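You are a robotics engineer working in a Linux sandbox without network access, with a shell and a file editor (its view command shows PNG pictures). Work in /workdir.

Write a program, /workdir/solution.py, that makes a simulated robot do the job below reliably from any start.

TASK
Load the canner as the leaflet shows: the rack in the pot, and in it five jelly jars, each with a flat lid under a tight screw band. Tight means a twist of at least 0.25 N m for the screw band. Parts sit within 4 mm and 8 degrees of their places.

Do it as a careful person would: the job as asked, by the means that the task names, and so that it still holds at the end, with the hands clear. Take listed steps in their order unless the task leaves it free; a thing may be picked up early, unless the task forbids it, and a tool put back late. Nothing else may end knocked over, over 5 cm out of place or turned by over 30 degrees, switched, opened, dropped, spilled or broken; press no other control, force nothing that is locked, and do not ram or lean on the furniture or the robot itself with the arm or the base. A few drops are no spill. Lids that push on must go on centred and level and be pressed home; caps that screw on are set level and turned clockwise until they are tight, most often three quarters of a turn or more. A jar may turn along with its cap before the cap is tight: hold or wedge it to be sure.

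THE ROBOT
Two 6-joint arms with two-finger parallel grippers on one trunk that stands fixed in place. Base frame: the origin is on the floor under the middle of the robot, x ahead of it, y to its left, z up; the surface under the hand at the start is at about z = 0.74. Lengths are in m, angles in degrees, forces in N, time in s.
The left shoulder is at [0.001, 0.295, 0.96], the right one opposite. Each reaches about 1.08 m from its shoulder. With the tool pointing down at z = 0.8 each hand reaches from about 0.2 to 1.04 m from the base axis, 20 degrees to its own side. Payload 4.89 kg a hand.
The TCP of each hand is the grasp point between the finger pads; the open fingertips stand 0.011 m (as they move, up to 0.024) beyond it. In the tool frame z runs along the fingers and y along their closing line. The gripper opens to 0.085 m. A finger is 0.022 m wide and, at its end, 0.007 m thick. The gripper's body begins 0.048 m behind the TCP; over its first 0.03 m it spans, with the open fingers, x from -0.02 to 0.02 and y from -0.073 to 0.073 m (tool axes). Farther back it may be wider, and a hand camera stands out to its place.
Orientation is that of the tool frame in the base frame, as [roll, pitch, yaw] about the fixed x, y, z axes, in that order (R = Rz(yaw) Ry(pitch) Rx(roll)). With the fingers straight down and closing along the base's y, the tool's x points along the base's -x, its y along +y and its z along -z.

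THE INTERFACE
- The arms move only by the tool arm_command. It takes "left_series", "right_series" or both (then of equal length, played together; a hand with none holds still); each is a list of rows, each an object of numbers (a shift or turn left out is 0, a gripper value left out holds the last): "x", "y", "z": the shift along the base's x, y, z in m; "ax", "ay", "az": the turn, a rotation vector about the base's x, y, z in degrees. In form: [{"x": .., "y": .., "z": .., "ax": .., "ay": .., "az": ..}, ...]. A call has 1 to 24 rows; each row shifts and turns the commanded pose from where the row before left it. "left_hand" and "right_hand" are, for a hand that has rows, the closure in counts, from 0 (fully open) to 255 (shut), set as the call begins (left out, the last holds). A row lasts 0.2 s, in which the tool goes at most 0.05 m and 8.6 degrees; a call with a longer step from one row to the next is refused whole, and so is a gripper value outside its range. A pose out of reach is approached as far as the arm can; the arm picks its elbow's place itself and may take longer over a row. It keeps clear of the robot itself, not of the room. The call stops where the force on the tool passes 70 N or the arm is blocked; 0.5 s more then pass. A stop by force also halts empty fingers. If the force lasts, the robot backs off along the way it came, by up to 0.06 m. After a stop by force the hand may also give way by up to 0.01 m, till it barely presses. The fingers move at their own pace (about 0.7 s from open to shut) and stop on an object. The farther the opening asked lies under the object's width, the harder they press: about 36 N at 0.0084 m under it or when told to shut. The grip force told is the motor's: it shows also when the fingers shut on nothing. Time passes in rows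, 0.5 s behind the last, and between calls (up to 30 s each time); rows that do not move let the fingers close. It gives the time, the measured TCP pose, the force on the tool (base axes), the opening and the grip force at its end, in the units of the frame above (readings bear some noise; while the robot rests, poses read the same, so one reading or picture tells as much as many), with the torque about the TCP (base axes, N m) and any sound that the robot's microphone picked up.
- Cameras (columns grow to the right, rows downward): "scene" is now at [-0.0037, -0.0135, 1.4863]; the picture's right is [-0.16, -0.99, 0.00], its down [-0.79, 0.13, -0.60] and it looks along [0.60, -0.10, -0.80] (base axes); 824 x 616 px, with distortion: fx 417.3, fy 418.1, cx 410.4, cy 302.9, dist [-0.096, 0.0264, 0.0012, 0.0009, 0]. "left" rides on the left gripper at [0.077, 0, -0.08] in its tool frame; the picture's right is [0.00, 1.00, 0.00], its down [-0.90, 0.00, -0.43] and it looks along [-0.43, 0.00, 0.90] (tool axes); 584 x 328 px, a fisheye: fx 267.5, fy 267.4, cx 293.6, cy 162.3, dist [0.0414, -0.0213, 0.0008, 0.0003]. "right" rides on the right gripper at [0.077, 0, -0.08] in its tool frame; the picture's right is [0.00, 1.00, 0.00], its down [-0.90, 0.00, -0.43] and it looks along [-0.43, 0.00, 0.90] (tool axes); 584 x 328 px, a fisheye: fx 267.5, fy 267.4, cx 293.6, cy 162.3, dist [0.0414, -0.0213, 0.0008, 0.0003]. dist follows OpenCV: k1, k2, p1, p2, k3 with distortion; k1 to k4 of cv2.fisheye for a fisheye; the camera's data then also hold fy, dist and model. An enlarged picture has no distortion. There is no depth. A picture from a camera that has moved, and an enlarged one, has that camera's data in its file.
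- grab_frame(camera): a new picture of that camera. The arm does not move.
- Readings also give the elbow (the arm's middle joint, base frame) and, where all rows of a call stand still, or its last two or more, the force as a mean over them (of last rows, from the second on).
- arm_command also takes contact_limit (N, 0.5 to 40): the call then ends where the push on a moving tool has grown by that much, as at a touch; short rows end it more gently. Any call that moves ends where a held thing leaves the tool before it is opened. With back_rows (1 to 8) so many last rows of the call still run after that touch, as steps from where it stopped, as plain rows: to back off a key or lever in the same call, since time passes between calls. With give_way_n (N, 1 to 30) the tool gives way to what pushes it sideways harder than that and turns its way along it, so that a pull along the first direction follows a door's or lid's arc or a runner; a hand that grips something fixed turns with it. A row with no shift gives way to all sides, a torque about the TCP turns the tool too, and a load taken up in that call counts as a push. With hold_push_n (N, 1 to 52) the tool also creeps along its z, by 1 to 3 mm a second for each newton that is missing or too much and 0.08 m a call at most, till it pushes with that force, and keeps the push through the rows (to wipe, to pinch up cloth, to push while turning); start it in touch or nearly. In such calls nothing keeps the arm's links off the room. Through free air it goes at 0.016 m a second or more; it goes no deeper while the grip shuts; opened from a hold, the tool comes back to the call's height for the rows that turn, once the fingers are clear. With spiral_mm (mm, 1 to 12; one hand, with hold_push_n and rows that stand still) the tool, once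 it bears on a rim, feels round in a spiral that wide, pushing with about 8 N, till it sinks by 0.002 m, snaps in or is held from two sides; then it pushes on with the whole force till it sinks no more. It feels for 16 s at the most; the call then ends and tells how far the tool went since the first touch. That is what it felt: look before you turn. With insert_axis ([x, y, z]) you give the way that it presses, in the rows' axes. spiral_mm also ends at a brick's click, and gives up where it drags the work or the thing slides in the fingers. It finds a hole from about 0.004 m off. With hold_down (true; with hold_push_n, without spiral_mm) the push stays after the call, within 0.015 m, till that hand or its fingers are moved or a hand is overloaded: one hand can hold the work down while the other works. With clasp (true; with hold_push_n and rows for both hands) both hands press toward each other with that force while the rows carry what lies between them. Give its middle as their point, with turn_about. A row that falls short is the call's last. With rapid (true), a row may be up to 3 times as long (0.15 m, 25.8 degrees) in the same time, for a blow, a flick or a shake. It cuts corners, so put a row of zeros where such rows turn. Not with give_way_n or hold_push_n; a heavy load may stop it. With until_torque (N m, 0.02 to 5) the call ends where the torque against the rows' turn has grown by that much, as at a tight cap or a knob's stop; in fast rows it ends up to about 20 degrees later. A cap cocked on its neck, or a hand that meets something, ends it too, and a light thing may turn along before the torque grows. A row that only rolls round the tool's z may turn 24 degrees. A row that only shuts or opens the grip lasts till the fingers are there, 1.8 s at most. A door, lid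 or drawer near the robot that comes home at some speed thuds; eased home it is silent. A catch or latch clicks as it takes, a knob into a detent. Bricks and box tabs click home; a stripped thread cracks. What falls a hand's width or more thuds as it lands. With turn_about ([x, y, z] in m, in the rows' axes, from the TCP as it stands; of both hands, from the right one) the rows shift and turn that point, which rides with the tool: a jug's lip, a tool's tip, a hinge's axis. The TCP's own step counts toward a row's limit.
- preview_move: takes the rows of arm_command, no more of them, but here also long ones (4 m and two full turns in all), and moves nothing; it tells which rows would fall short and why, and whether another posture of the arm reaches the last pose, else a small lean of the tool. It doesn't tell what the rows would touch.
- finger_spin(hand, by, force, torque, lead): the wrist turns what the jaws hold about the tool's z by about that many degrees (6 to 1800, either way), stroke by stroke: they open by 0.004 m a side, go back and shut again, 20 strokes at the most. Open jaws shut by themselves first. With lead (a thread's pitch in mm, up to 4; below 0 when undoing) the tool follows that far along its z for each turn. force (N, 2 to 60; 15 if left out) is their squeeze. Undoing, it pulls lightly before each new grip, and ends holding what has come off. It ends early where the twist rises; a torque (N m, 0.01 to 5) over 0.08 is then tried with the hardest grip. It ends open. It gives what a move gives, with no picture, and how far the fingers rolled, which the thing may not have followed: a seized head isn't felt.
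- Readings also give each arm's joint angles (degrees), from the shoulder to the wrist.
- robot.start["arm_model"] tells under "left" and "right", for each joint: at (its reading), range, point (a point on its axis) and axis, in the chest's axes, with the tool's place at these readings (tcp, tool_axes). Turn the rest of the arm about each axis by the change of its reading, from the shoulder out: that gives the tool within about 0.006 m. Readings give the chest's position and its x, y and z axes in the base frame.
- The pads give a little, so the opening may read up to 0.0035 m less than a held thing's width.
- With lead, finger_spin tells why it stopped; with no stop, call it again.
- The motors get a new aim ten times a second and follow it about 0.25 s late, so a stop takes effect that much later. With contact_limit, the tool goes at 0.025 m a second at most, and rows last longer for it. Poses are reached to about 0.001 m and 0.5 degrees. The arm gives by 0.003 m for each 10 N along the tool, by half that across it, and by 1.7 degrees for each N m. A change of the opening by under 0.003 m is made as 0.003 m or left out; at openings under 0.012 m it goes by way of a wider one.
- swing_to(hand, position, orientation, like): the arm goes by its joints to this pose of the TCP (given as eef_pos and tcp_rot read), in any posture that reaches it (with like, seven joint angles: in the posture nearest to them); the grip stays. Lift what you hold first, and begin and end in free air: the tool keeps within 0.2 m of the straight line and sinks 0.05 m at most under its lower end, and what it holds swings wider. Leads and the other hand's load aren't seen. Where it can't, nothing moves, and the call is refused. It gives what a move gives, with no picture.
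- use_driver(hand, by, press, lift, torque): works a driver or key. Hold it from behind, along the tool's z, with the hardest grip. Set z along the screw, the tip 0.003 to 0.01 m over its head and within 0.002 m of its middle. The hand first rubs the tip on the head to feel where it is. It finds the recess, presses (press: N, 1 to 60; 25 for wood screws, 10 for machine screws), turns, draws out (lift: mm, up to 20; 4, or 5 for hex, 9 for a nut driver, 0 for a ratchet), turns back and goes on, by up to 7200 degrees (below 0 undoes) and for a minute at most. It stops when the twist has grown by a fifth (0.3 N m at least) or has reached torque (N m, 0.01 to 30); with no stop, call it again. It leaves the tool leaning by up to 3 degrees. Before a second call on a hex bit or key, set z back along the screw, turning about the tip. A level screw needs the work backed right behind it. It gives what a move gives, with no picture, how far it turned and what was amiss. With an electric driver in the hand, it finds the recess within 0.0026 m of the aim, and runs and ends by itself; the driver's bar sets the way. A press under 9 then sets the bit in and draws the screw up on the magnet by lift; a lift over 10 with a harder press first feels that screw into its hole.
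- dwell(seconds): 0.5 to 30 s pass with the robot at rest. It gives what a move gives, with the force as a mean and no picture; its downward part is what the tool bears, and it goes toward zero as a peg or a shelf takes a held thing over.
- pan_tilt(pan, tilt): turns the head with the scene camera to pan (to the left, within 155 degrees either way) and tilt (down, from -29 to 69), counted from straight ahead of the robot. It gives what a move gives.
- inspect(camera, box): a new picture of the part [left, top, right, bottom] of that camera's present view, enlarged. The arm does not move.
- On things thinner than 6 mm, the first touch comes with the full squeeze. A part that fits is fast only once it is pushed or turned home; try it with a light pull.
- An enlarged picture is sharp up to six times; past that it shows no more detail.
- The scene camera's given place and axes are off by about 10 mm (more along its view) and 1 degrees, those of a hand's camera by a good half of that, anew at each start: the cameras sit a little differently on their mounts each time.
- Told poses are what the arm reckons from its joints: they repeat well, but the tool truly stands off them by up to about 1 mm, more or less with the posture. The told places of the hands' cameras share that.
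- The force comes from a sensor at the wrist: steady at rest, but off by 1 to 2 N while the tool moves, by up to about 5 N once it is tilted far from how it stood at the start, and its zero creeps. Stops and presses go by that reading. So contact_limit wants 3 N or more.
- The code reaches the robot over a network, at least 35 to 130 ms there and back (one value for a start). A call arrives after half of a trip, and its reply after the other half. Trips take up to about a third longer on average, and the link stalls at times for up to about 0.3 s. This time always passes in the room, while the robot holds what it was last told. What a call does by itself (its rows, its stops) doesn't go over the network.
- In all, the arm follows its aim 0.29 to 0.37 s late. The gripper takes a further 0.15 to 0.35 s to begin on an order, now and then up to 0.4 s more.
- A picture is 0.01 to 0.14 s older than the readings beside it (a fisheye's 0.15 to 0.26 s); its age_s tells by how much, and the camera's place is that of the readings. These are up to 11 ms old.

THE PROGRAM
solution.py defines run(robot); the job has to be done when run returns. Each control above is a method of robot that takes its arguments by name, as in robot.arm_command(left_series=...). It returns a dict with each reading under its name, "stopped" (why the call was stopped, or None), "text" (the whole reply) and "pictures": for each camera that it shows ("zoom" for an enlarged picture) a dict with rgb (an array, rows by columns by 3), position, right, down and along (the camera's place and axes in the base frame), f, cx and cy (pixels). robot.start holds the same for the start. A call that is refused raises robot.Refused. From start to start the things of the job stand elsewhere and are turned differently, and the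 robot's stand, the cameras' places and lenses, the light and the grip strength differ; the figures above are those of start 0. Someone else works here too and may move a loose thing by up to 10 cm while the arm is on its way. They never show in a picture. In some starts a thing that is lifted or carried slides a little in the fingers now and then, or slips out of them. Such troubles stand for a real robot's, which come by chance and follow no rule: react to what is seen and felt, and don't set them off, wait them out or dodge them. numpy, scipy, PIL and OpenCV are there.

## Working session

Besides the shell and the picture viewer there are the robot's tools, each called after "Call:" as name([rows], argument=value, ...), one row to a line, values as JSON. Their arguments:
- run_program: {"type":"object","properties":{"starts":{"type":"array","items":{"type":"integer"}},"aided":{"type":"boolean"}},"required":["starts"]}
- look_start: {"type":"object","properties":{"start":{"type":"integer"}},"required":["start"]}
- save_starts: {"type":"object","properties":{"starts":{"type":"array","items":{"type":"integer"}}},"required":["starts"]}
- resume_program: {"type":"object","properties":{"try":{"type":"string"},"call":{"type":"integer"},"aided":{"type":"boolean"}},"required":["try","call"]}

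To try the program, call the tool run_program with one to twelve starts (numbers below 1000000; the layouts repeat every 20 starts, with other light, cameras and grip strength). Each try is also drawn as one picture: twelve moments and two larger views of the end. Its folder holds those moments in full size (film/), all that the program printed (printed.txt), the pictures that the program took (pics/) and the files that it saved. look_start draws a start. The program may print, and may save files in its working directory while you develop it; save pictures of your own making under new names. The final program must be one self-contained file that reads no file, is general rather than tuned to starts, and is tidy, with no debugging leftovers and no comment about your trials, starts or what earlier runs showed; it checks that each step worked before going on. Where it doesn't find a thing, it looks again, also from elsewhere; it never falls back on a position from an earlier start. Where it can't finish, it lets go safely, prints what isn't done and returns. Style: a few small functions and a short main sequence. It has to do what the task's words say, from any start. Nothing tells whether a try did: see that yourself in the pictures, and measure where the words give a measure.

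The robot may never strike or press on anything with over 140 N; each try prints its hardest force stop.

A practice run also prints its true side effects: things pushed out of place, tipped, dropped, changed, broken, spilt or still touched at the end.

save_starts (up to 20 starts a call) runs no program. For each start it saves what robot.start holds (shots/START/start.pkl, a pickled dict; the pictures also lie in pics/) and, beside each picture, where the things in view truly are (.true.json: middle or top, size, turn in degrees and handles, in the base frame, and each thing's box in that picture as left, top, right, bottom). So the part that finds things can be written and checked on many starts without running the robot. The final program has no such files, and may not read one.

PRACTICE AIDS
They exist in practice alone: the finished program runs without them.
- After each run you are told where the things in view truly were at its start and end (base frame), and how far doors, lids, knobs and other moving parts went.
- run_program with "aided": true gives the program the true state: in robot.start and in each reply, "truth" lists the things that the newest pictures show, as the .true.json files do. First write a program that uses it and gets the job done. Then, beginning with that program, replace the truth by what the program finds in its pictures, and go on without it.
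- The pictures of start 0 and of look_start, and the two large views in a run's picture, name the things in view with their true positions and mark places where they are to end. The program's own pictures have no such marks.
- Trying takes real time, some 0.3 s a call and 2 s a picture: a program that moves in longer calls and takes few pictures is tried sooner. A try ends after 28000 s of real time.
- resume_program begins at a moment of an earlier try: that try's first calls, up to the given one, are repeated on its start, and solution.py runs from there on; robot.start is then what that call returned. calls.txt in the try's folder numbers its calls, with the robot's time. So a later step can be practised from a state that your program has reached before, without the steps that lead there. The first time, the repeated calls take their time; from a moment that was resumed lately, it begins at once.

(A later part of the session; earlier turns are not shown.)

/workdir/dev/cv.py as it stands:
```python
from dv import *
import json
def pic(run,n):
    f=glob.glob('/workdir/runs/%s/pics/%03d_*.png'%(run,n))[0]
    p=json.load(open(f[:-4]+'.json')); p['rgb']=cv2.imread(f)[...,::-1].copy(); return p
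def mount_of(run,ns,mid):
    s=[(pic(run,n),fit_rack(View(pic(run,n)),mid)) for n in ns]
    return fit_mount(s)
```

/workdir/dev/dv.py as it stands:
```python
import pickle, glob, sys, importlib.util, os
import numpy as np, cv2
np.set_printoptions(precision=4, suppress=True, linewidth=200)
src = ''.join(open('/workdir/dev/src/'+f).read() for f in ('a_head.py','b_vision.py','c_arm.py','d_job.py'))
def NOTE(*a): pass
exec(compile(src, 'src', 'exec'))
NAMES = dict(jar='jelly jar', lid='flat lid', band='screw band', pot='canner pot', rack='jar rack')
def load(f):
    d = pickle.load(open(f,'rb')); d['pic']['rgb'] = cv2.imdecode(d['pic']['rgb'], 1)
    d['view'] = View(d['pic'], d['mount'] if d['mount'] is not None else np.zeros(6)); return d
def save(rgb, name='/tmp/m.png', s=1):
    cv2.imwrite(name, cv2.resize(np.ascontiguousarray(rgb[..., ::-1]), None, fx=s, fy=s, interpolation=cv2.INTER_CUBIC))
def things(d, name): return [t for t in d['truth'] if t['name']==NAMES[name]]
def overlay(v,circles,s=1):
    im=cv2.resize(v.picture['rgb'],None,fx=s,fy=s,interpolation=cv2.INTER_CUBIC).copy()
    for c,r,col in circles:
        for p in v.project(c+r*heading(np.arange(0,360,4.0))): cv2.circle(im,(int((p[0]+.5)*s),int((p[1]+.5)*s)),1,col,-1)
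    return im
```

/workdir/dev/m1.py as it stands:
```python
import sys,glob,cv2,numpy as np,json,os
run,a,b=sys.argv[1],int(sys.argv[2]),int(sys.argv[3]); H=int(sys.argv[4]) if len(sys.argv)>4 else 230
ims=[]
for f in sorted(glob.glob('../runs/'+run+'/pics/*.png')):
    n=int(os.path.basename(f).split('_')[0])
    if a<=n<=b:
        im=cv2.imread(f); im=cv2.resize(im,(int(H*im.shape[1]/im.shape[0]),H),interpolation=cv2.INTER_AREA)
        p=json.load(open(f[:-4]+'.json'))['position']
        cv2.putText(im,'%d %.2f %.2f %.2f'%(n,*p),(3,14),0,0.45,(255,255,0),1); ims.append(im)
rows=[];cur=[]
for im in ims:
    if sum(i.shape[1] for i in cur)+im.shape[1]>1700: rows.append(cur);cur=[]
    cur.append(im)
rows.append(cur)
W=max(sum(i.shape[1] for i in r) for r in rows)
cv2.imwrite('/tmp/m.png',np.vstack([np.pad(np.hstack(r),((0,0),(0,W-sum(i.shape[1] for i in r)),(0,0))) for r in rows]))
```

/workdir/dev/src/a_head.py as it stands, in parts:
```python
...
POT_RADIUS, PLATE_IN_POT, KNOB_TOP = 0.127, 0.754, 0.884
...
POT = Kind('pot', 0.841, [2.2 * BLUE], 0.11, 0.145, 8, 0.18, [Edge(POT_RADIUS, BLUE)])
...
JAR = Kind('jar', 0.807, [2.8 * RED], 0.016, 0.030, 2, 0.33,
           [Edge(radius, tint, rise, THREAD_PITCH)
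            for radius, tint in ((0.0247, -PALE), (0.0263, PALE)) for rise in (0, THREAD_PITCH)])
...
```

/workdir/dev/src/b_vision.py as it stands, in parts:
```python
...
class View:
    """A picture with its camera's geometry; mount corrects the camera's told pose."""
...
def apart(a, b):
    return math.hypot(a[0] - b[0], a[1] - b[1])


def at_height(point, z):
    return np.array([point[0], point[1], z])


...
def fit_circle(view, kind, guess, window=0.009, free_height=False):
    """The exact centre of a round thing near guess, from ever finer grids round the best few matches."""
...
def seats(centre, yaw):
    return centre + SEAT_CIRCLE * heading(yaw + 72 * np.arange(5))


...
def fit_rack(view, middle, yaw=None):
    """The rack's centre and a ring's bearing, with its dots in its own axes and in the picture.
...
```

View /tmp/m2.png

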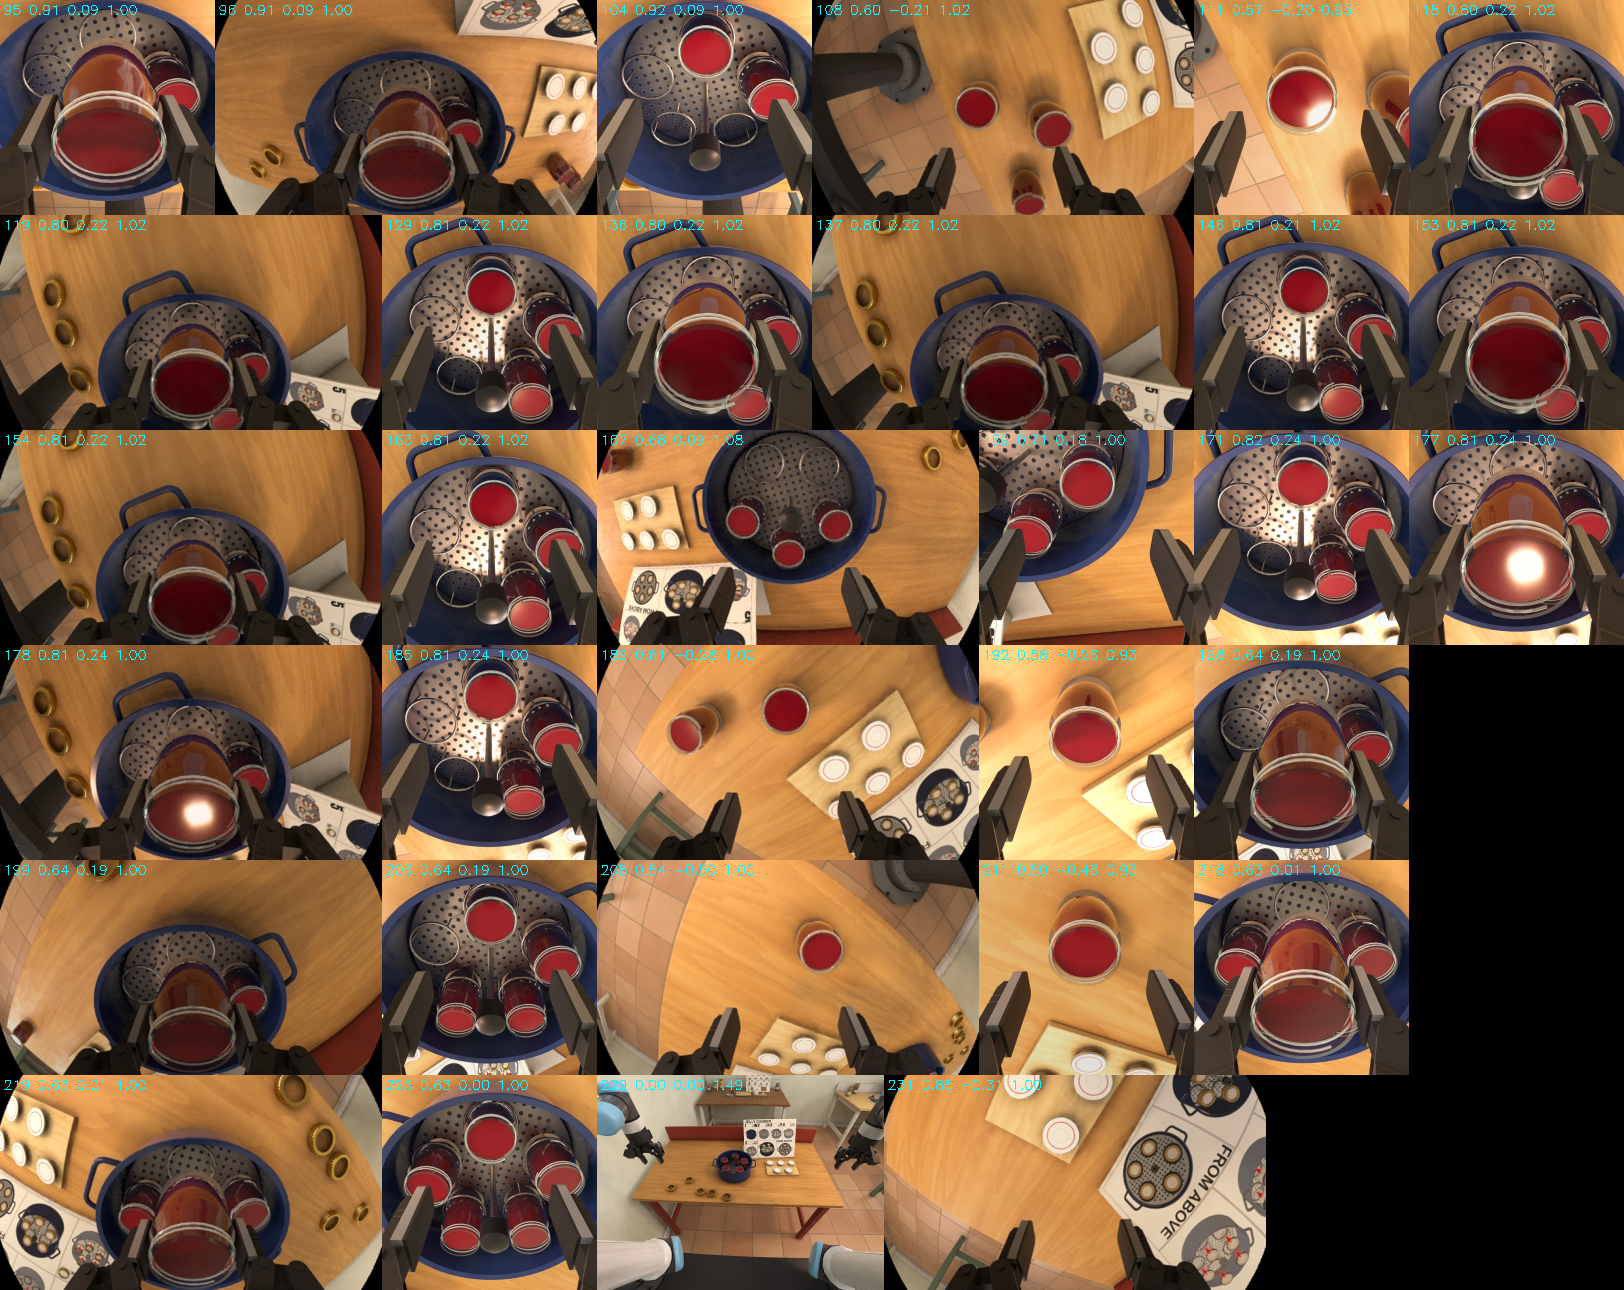

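View /tmp/m.png

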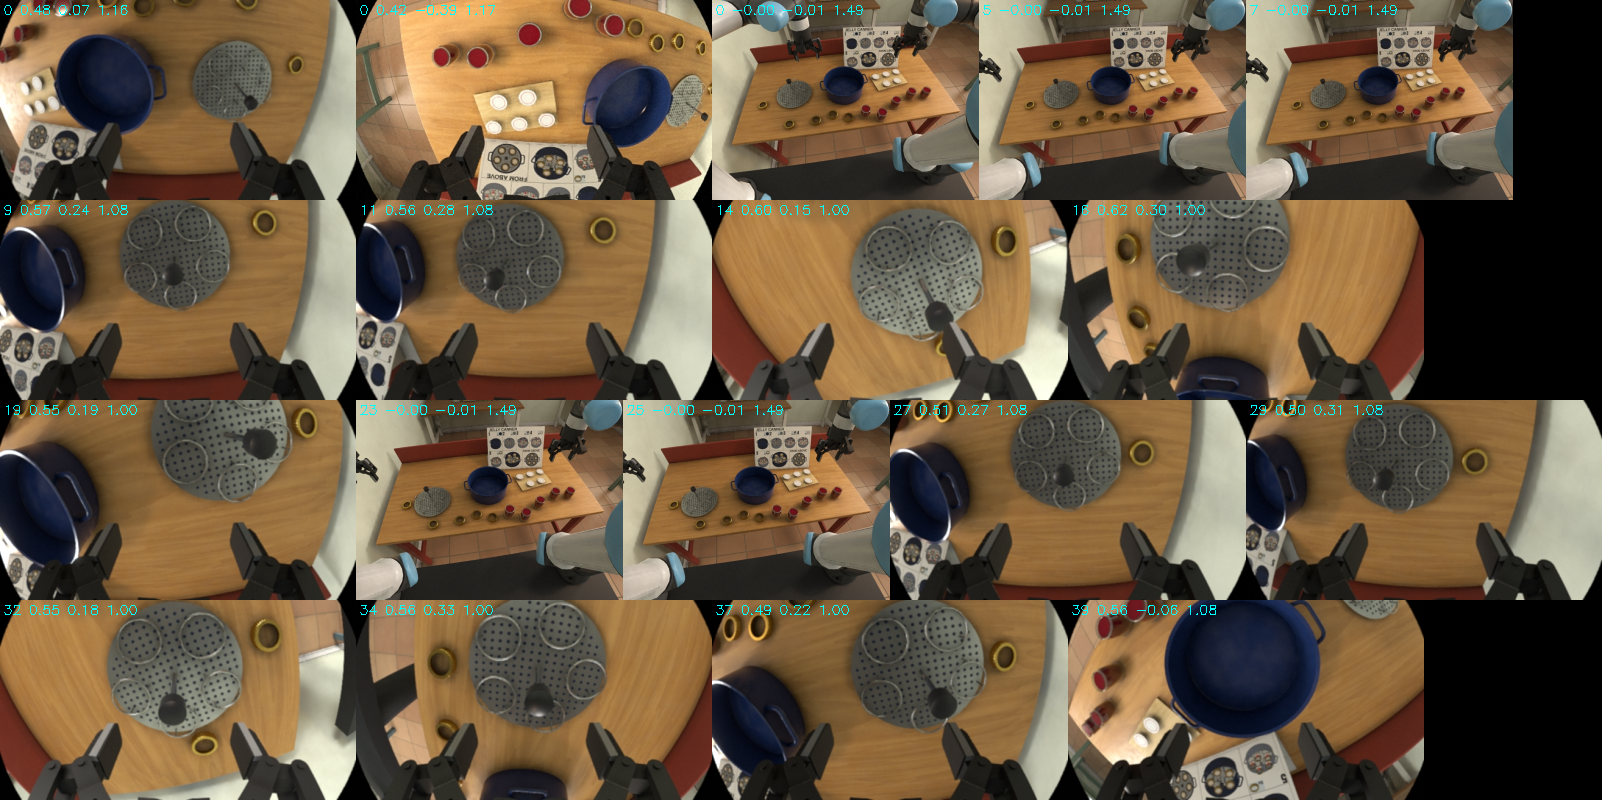

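```bash
cd /workdir/dev; ls ../runs/033_start87/pics | grep png | head -18 | tr '\n' ' '; cat > d5.py <<'E'
from cv import *
run='033_start87'
P0=np.array([0.760,0.087,0.841])
ns=[int(os.path.basename(f)[:3]) for f in sorted(glob.glob('/workdir/runs/%s/pics/0[45]*_right.png'%run))][:4]
m,e=mount_of(run,ns,at_height(P0,PLATE_IN_POT)); print(ns,m,e)
for n,z in ((73,80),(119,129),(137,146),(154,163),(199,206),(219,225)):
    v=View(pic(run,n),m); pot=fit_circle(v,POT,P0); r=fit_rack(v,at_height(pot,PLATE_IN_POT),-3)
    v=View(pic(run,z),m); s=min(seats(r.centre,r.yaw),key=lambda s:apart(s,v.origin))
    try: j=np.round((fit_circle(v,JAR,at_height(s,0.821))-s)[:2]*1000,1)
    except Trouble: j=None
    print(n,'pot',np.round((pot-P0)[:2]*1000,1),'rack',np.round((r.centre-P0)[:2]*1000,1),'%.1f'%r.yaw,'jar-seat',j)
E
python3 d5.py; python3 - <<'E'
import json,glob,os
for run,a,b in (('033_start97',440,700),('033_start80',200,330)):
  print()
  for f in sorted(glob.glob(f'/workdir/runs/{run}/pics/*.json')):
    n=int(os.path.basename(f).split('_')[0])
    if a<n<b:
        p=json.load(open(f))['position']; print(os.path.basename(f)[:-5],*['%.2f'%x for x in p],end=' | ')
E
```

```text
000_left.png 000_right.png 000_scene.png 005_scene.png 007_scene.png 009_left.png 011_left.png 014_left.png 016_left.png 019_left.png 022_left.png 024_left.png 042_right.png 045_right.png 047_right.png 050_right.png 054_left.png 058_scene.png [42, 45, 47, 50] [-0.0003 -0.0073 -0.0005  0.0014  0.0056  0.0062] 0.00016681270458919153
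73 pot [ 0.4 -1.8] rack [-0.4  0.5] 18.5 jar-seat None
119 pot [1.5 1.4] rack [0.7 2.1] 18.7 jar-seat None
137 pot [2.  1.5] rack [2.  2.1] 17.3 jar-seat None
154 pot [2.4 2.5] rack [0.9 4. ] 15.6 jar-seat None
199 pot [0.7 3.4] rack [1.3 3.9] 15.5 jar-seat None
219 pot [-0.4  1.3] rack [0.2 1.1] 14.5 jar-seat None

449_zoom 0.77 -0.05 0.99 | 467_zoom 0.77 -0.05 1.06 | 468_left 0.77 -0.05 1.06 | 474_zoom 0.77 -0.05 0.99 | 477_zoom 0.83 -0.01 1.00 | 498_zoom 0.71 0.06 1.00 | 518_zoom 0.71 0.06 1.07 | 519_right 0.71 0.06 1.07 | 525_zoom 0.72 0.05 1.00 | 529_zoom 0.82 -0.11 1.00 | 546_zoom 0.79 -0.05 1.00 | 566_zoom 0.80 -0.05 1.07 | 567_right 0.80 -0.05 1.07 | 573_zoom 0.79 -0.05 1.00 | 577_zoom 0.90 -0.16 1.00 | 597_zoom 0.79 -0.07 1.00 | 617_zoom 0.79 -0.07 1.07 | 618_right 0.79 -0.07 1.07 | 624_zoom 0.79 -0.07 1.00 | 626_right 0.73 -0.06 1.08 | 
202_right 0.62 -0.37 1.00 | 204_zoom 0.61 -0.37 0.89 | 211_zoom 0.62 -0.13 1.00 | 217_zoom 0.62 -0.13 1.00 | 219_right 0.68 -0.58 1.00 | 221_zoom 0.68 -0.59 0.89 | 228_zoom 0.60 -0.10 1.00 | 234_zoom 0.60 -0.10 1.00 | 237_right 0.75 -0.50 1.00 | 239_zoom 0.74 -0.50 0.89 | 245_zoom 0.60 -0.13 1.01 | 252_zoom 0.60 -0.13 1.00 | 254_right 0.58 -0.47 1.00 | 256_zoom 0.57 -0.47 0.89 | 262_zoom 0.51 -0.23 1.00 | 269_zoom 0.52 -0.22 1.00 | 271_right 0.64 -0.57 1.00 | 273_zoom 0.63 -0.57 0.89 | 280_zoom 0.65 -0.26 1.00 | 286_zoom 0.65 -0.26 1.00 | 289_scene -0.00 -0.01 1.49 | 291_left 0.49 0.42 1.00 | 293_zoom 0.49 0.42 0.88 | 299_zoom 0.62 -0.11 1.00 | 307_zoom 0.62 -0.11 1.00 | 309_left 0.37 0.18 1.00 | 311_zoom 0.36 0.17 0.88 | 317_zoom 0.60 -0.10 1.00 | 325_zoom 0.60 -0.10 1.01 | 327_left 0.46 0.03 1.00 | 329_zoom 0.45 0.02 0.88 | 
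```

```bash
cd /workdir/dev; python3 m1.py 033_start97 355 475 230; cp /tmp/m.png /tmp/m2.png; python3 m1.py 033_start80 170 204 230; python3 - <<'E'
import cv2,numpy as np
a,b=cv2.imread('/tmp/m2.png'),cv2.imread('/tmp/m.png'); W=max(a.shape[1],b.shape[1])
cv2.imwrite('/tmp/m.png',np.vstack([np.pad(i,((0,20),(0,W-i.shape[1]),(0,0))) for i in (a,b)]))
E
cmp ../solution.py ../runs/033_start97/solution.py && echo same; grep -n "open(\|truth\|print(" ../solution.py; grep -n "#" ../solution.py | grep -v -- "-----"
```

```text
same
595:            print(f'Trying again: {trouble}.')
1021:            print('Done:', steps.pop(0)[0])
1023:        print(f'Stopped: {trouble}. Not done:', ', '.join(name for name, _ in steps))
19:# A band is run down by the fingertips on its top, and tightened where both hands meet.
22:# The wrist rolls this far either way, which has to do for turning a fallen thing over.
25:# A round thing as the cameras see it, by a circle at height z where it waits. That circle stands out by
26:# each of the tints (weights on log colours) between two radii, on all but `hidden` of 24 sides.
27:# Seen from near, its edges show with at least the support `plain`.
29:# An edge: the tint by which its inner side stands out (None for any), its height above the circle,
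30:# how far it climbs in a turn if it is a thread, and how far from it the two sides are compared.
45:# A thing that has fallen: the tint that it has on both faces, its thickness, the edges of its top and
46:# of its underside, and the ratio of their supports below which it lies upside down.
53:# How a thing is held: the jaws' opening round it and on it; how far its held point lies beyond the TCP
54:# and above its circle; its top above that circle. In place: its circle's height, how deep it goes in,
55:# the push that it takes, and how far off its middle may be. Last, the TCP's height as it is carried.
798:            canner.bumps += [centre] if kind is LID else []  # its peg stays there
825:    # Should the jaws miss, they shun these spots next time and so come from another side.
```

View /tmp/m.png

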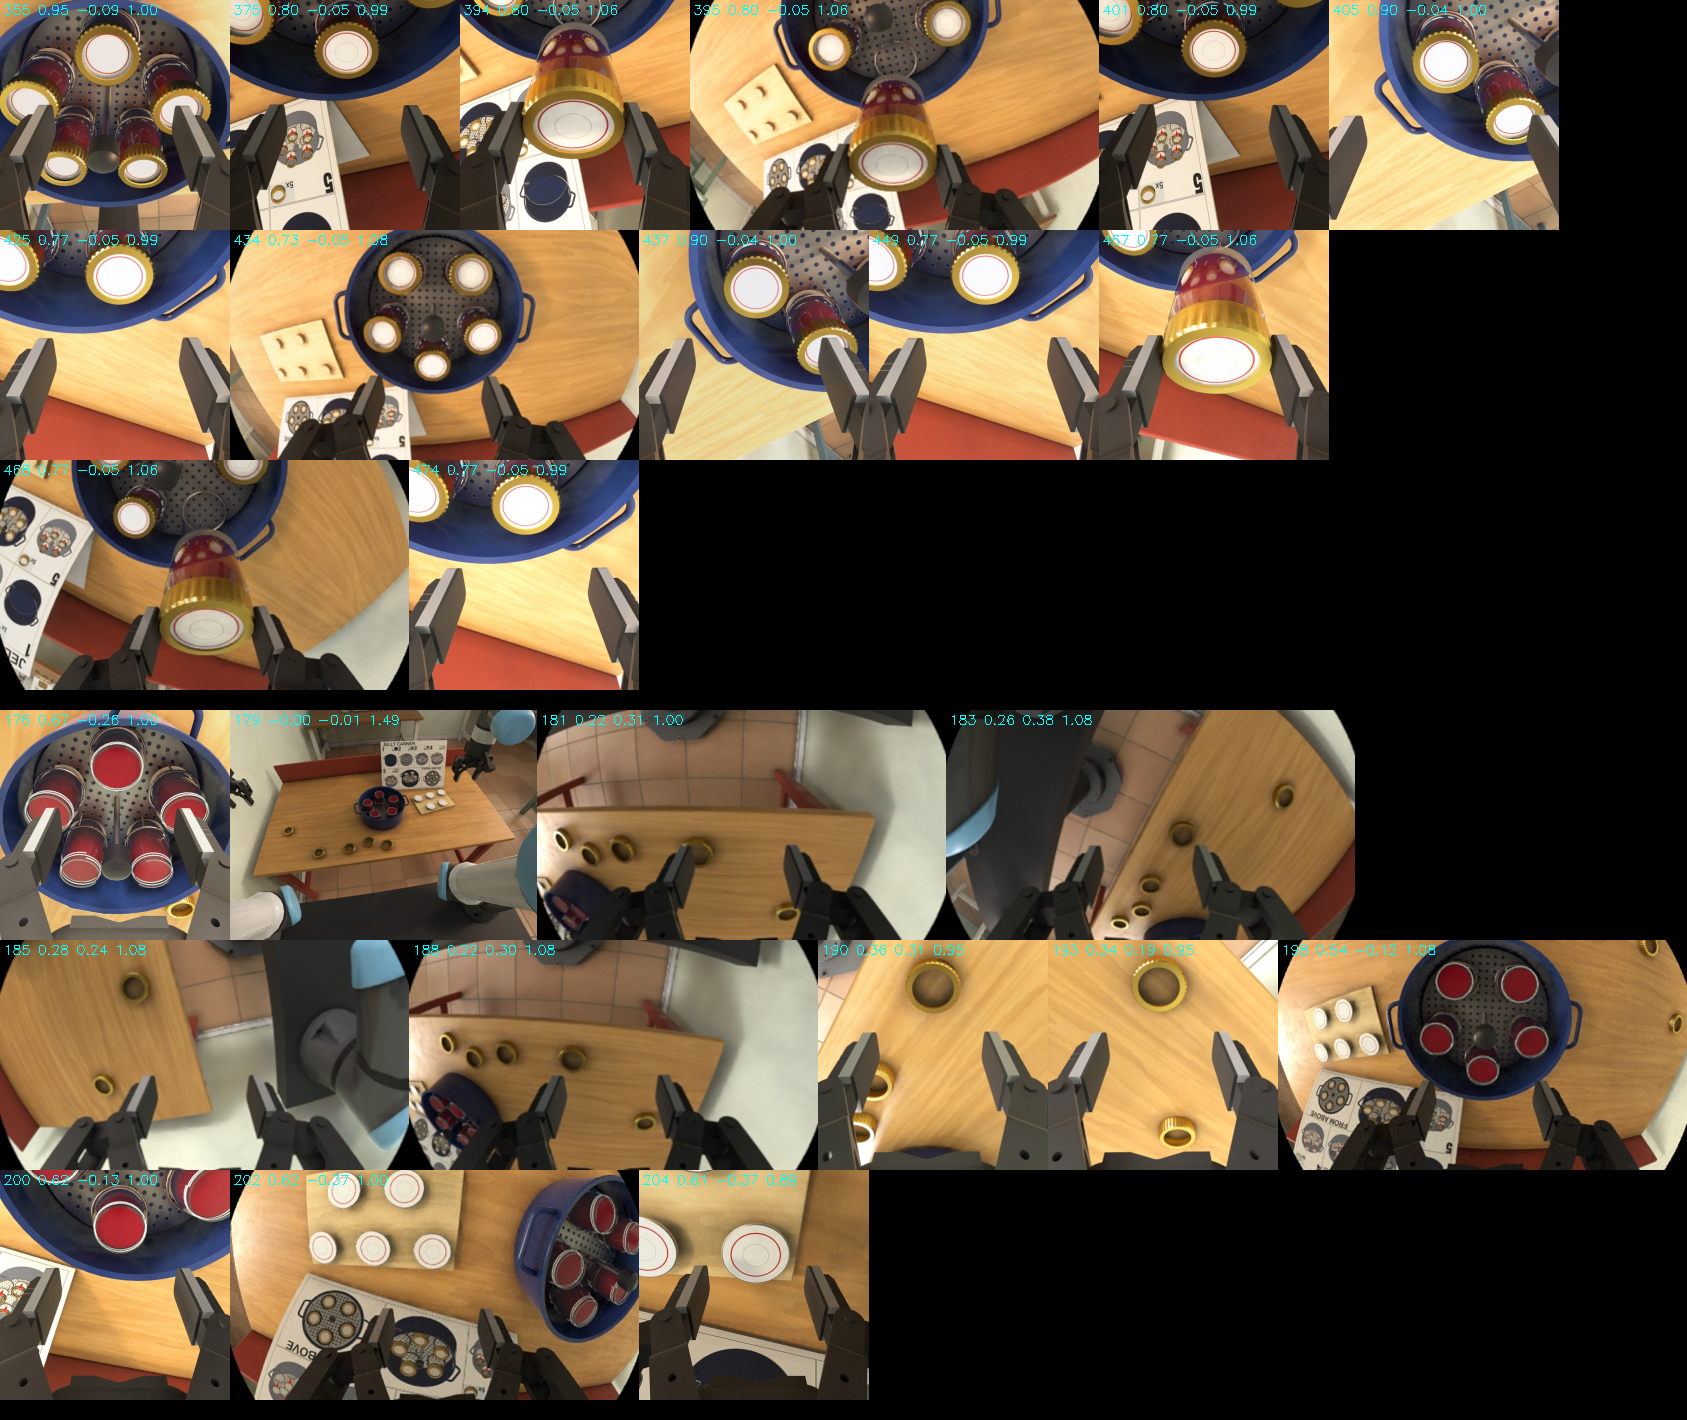

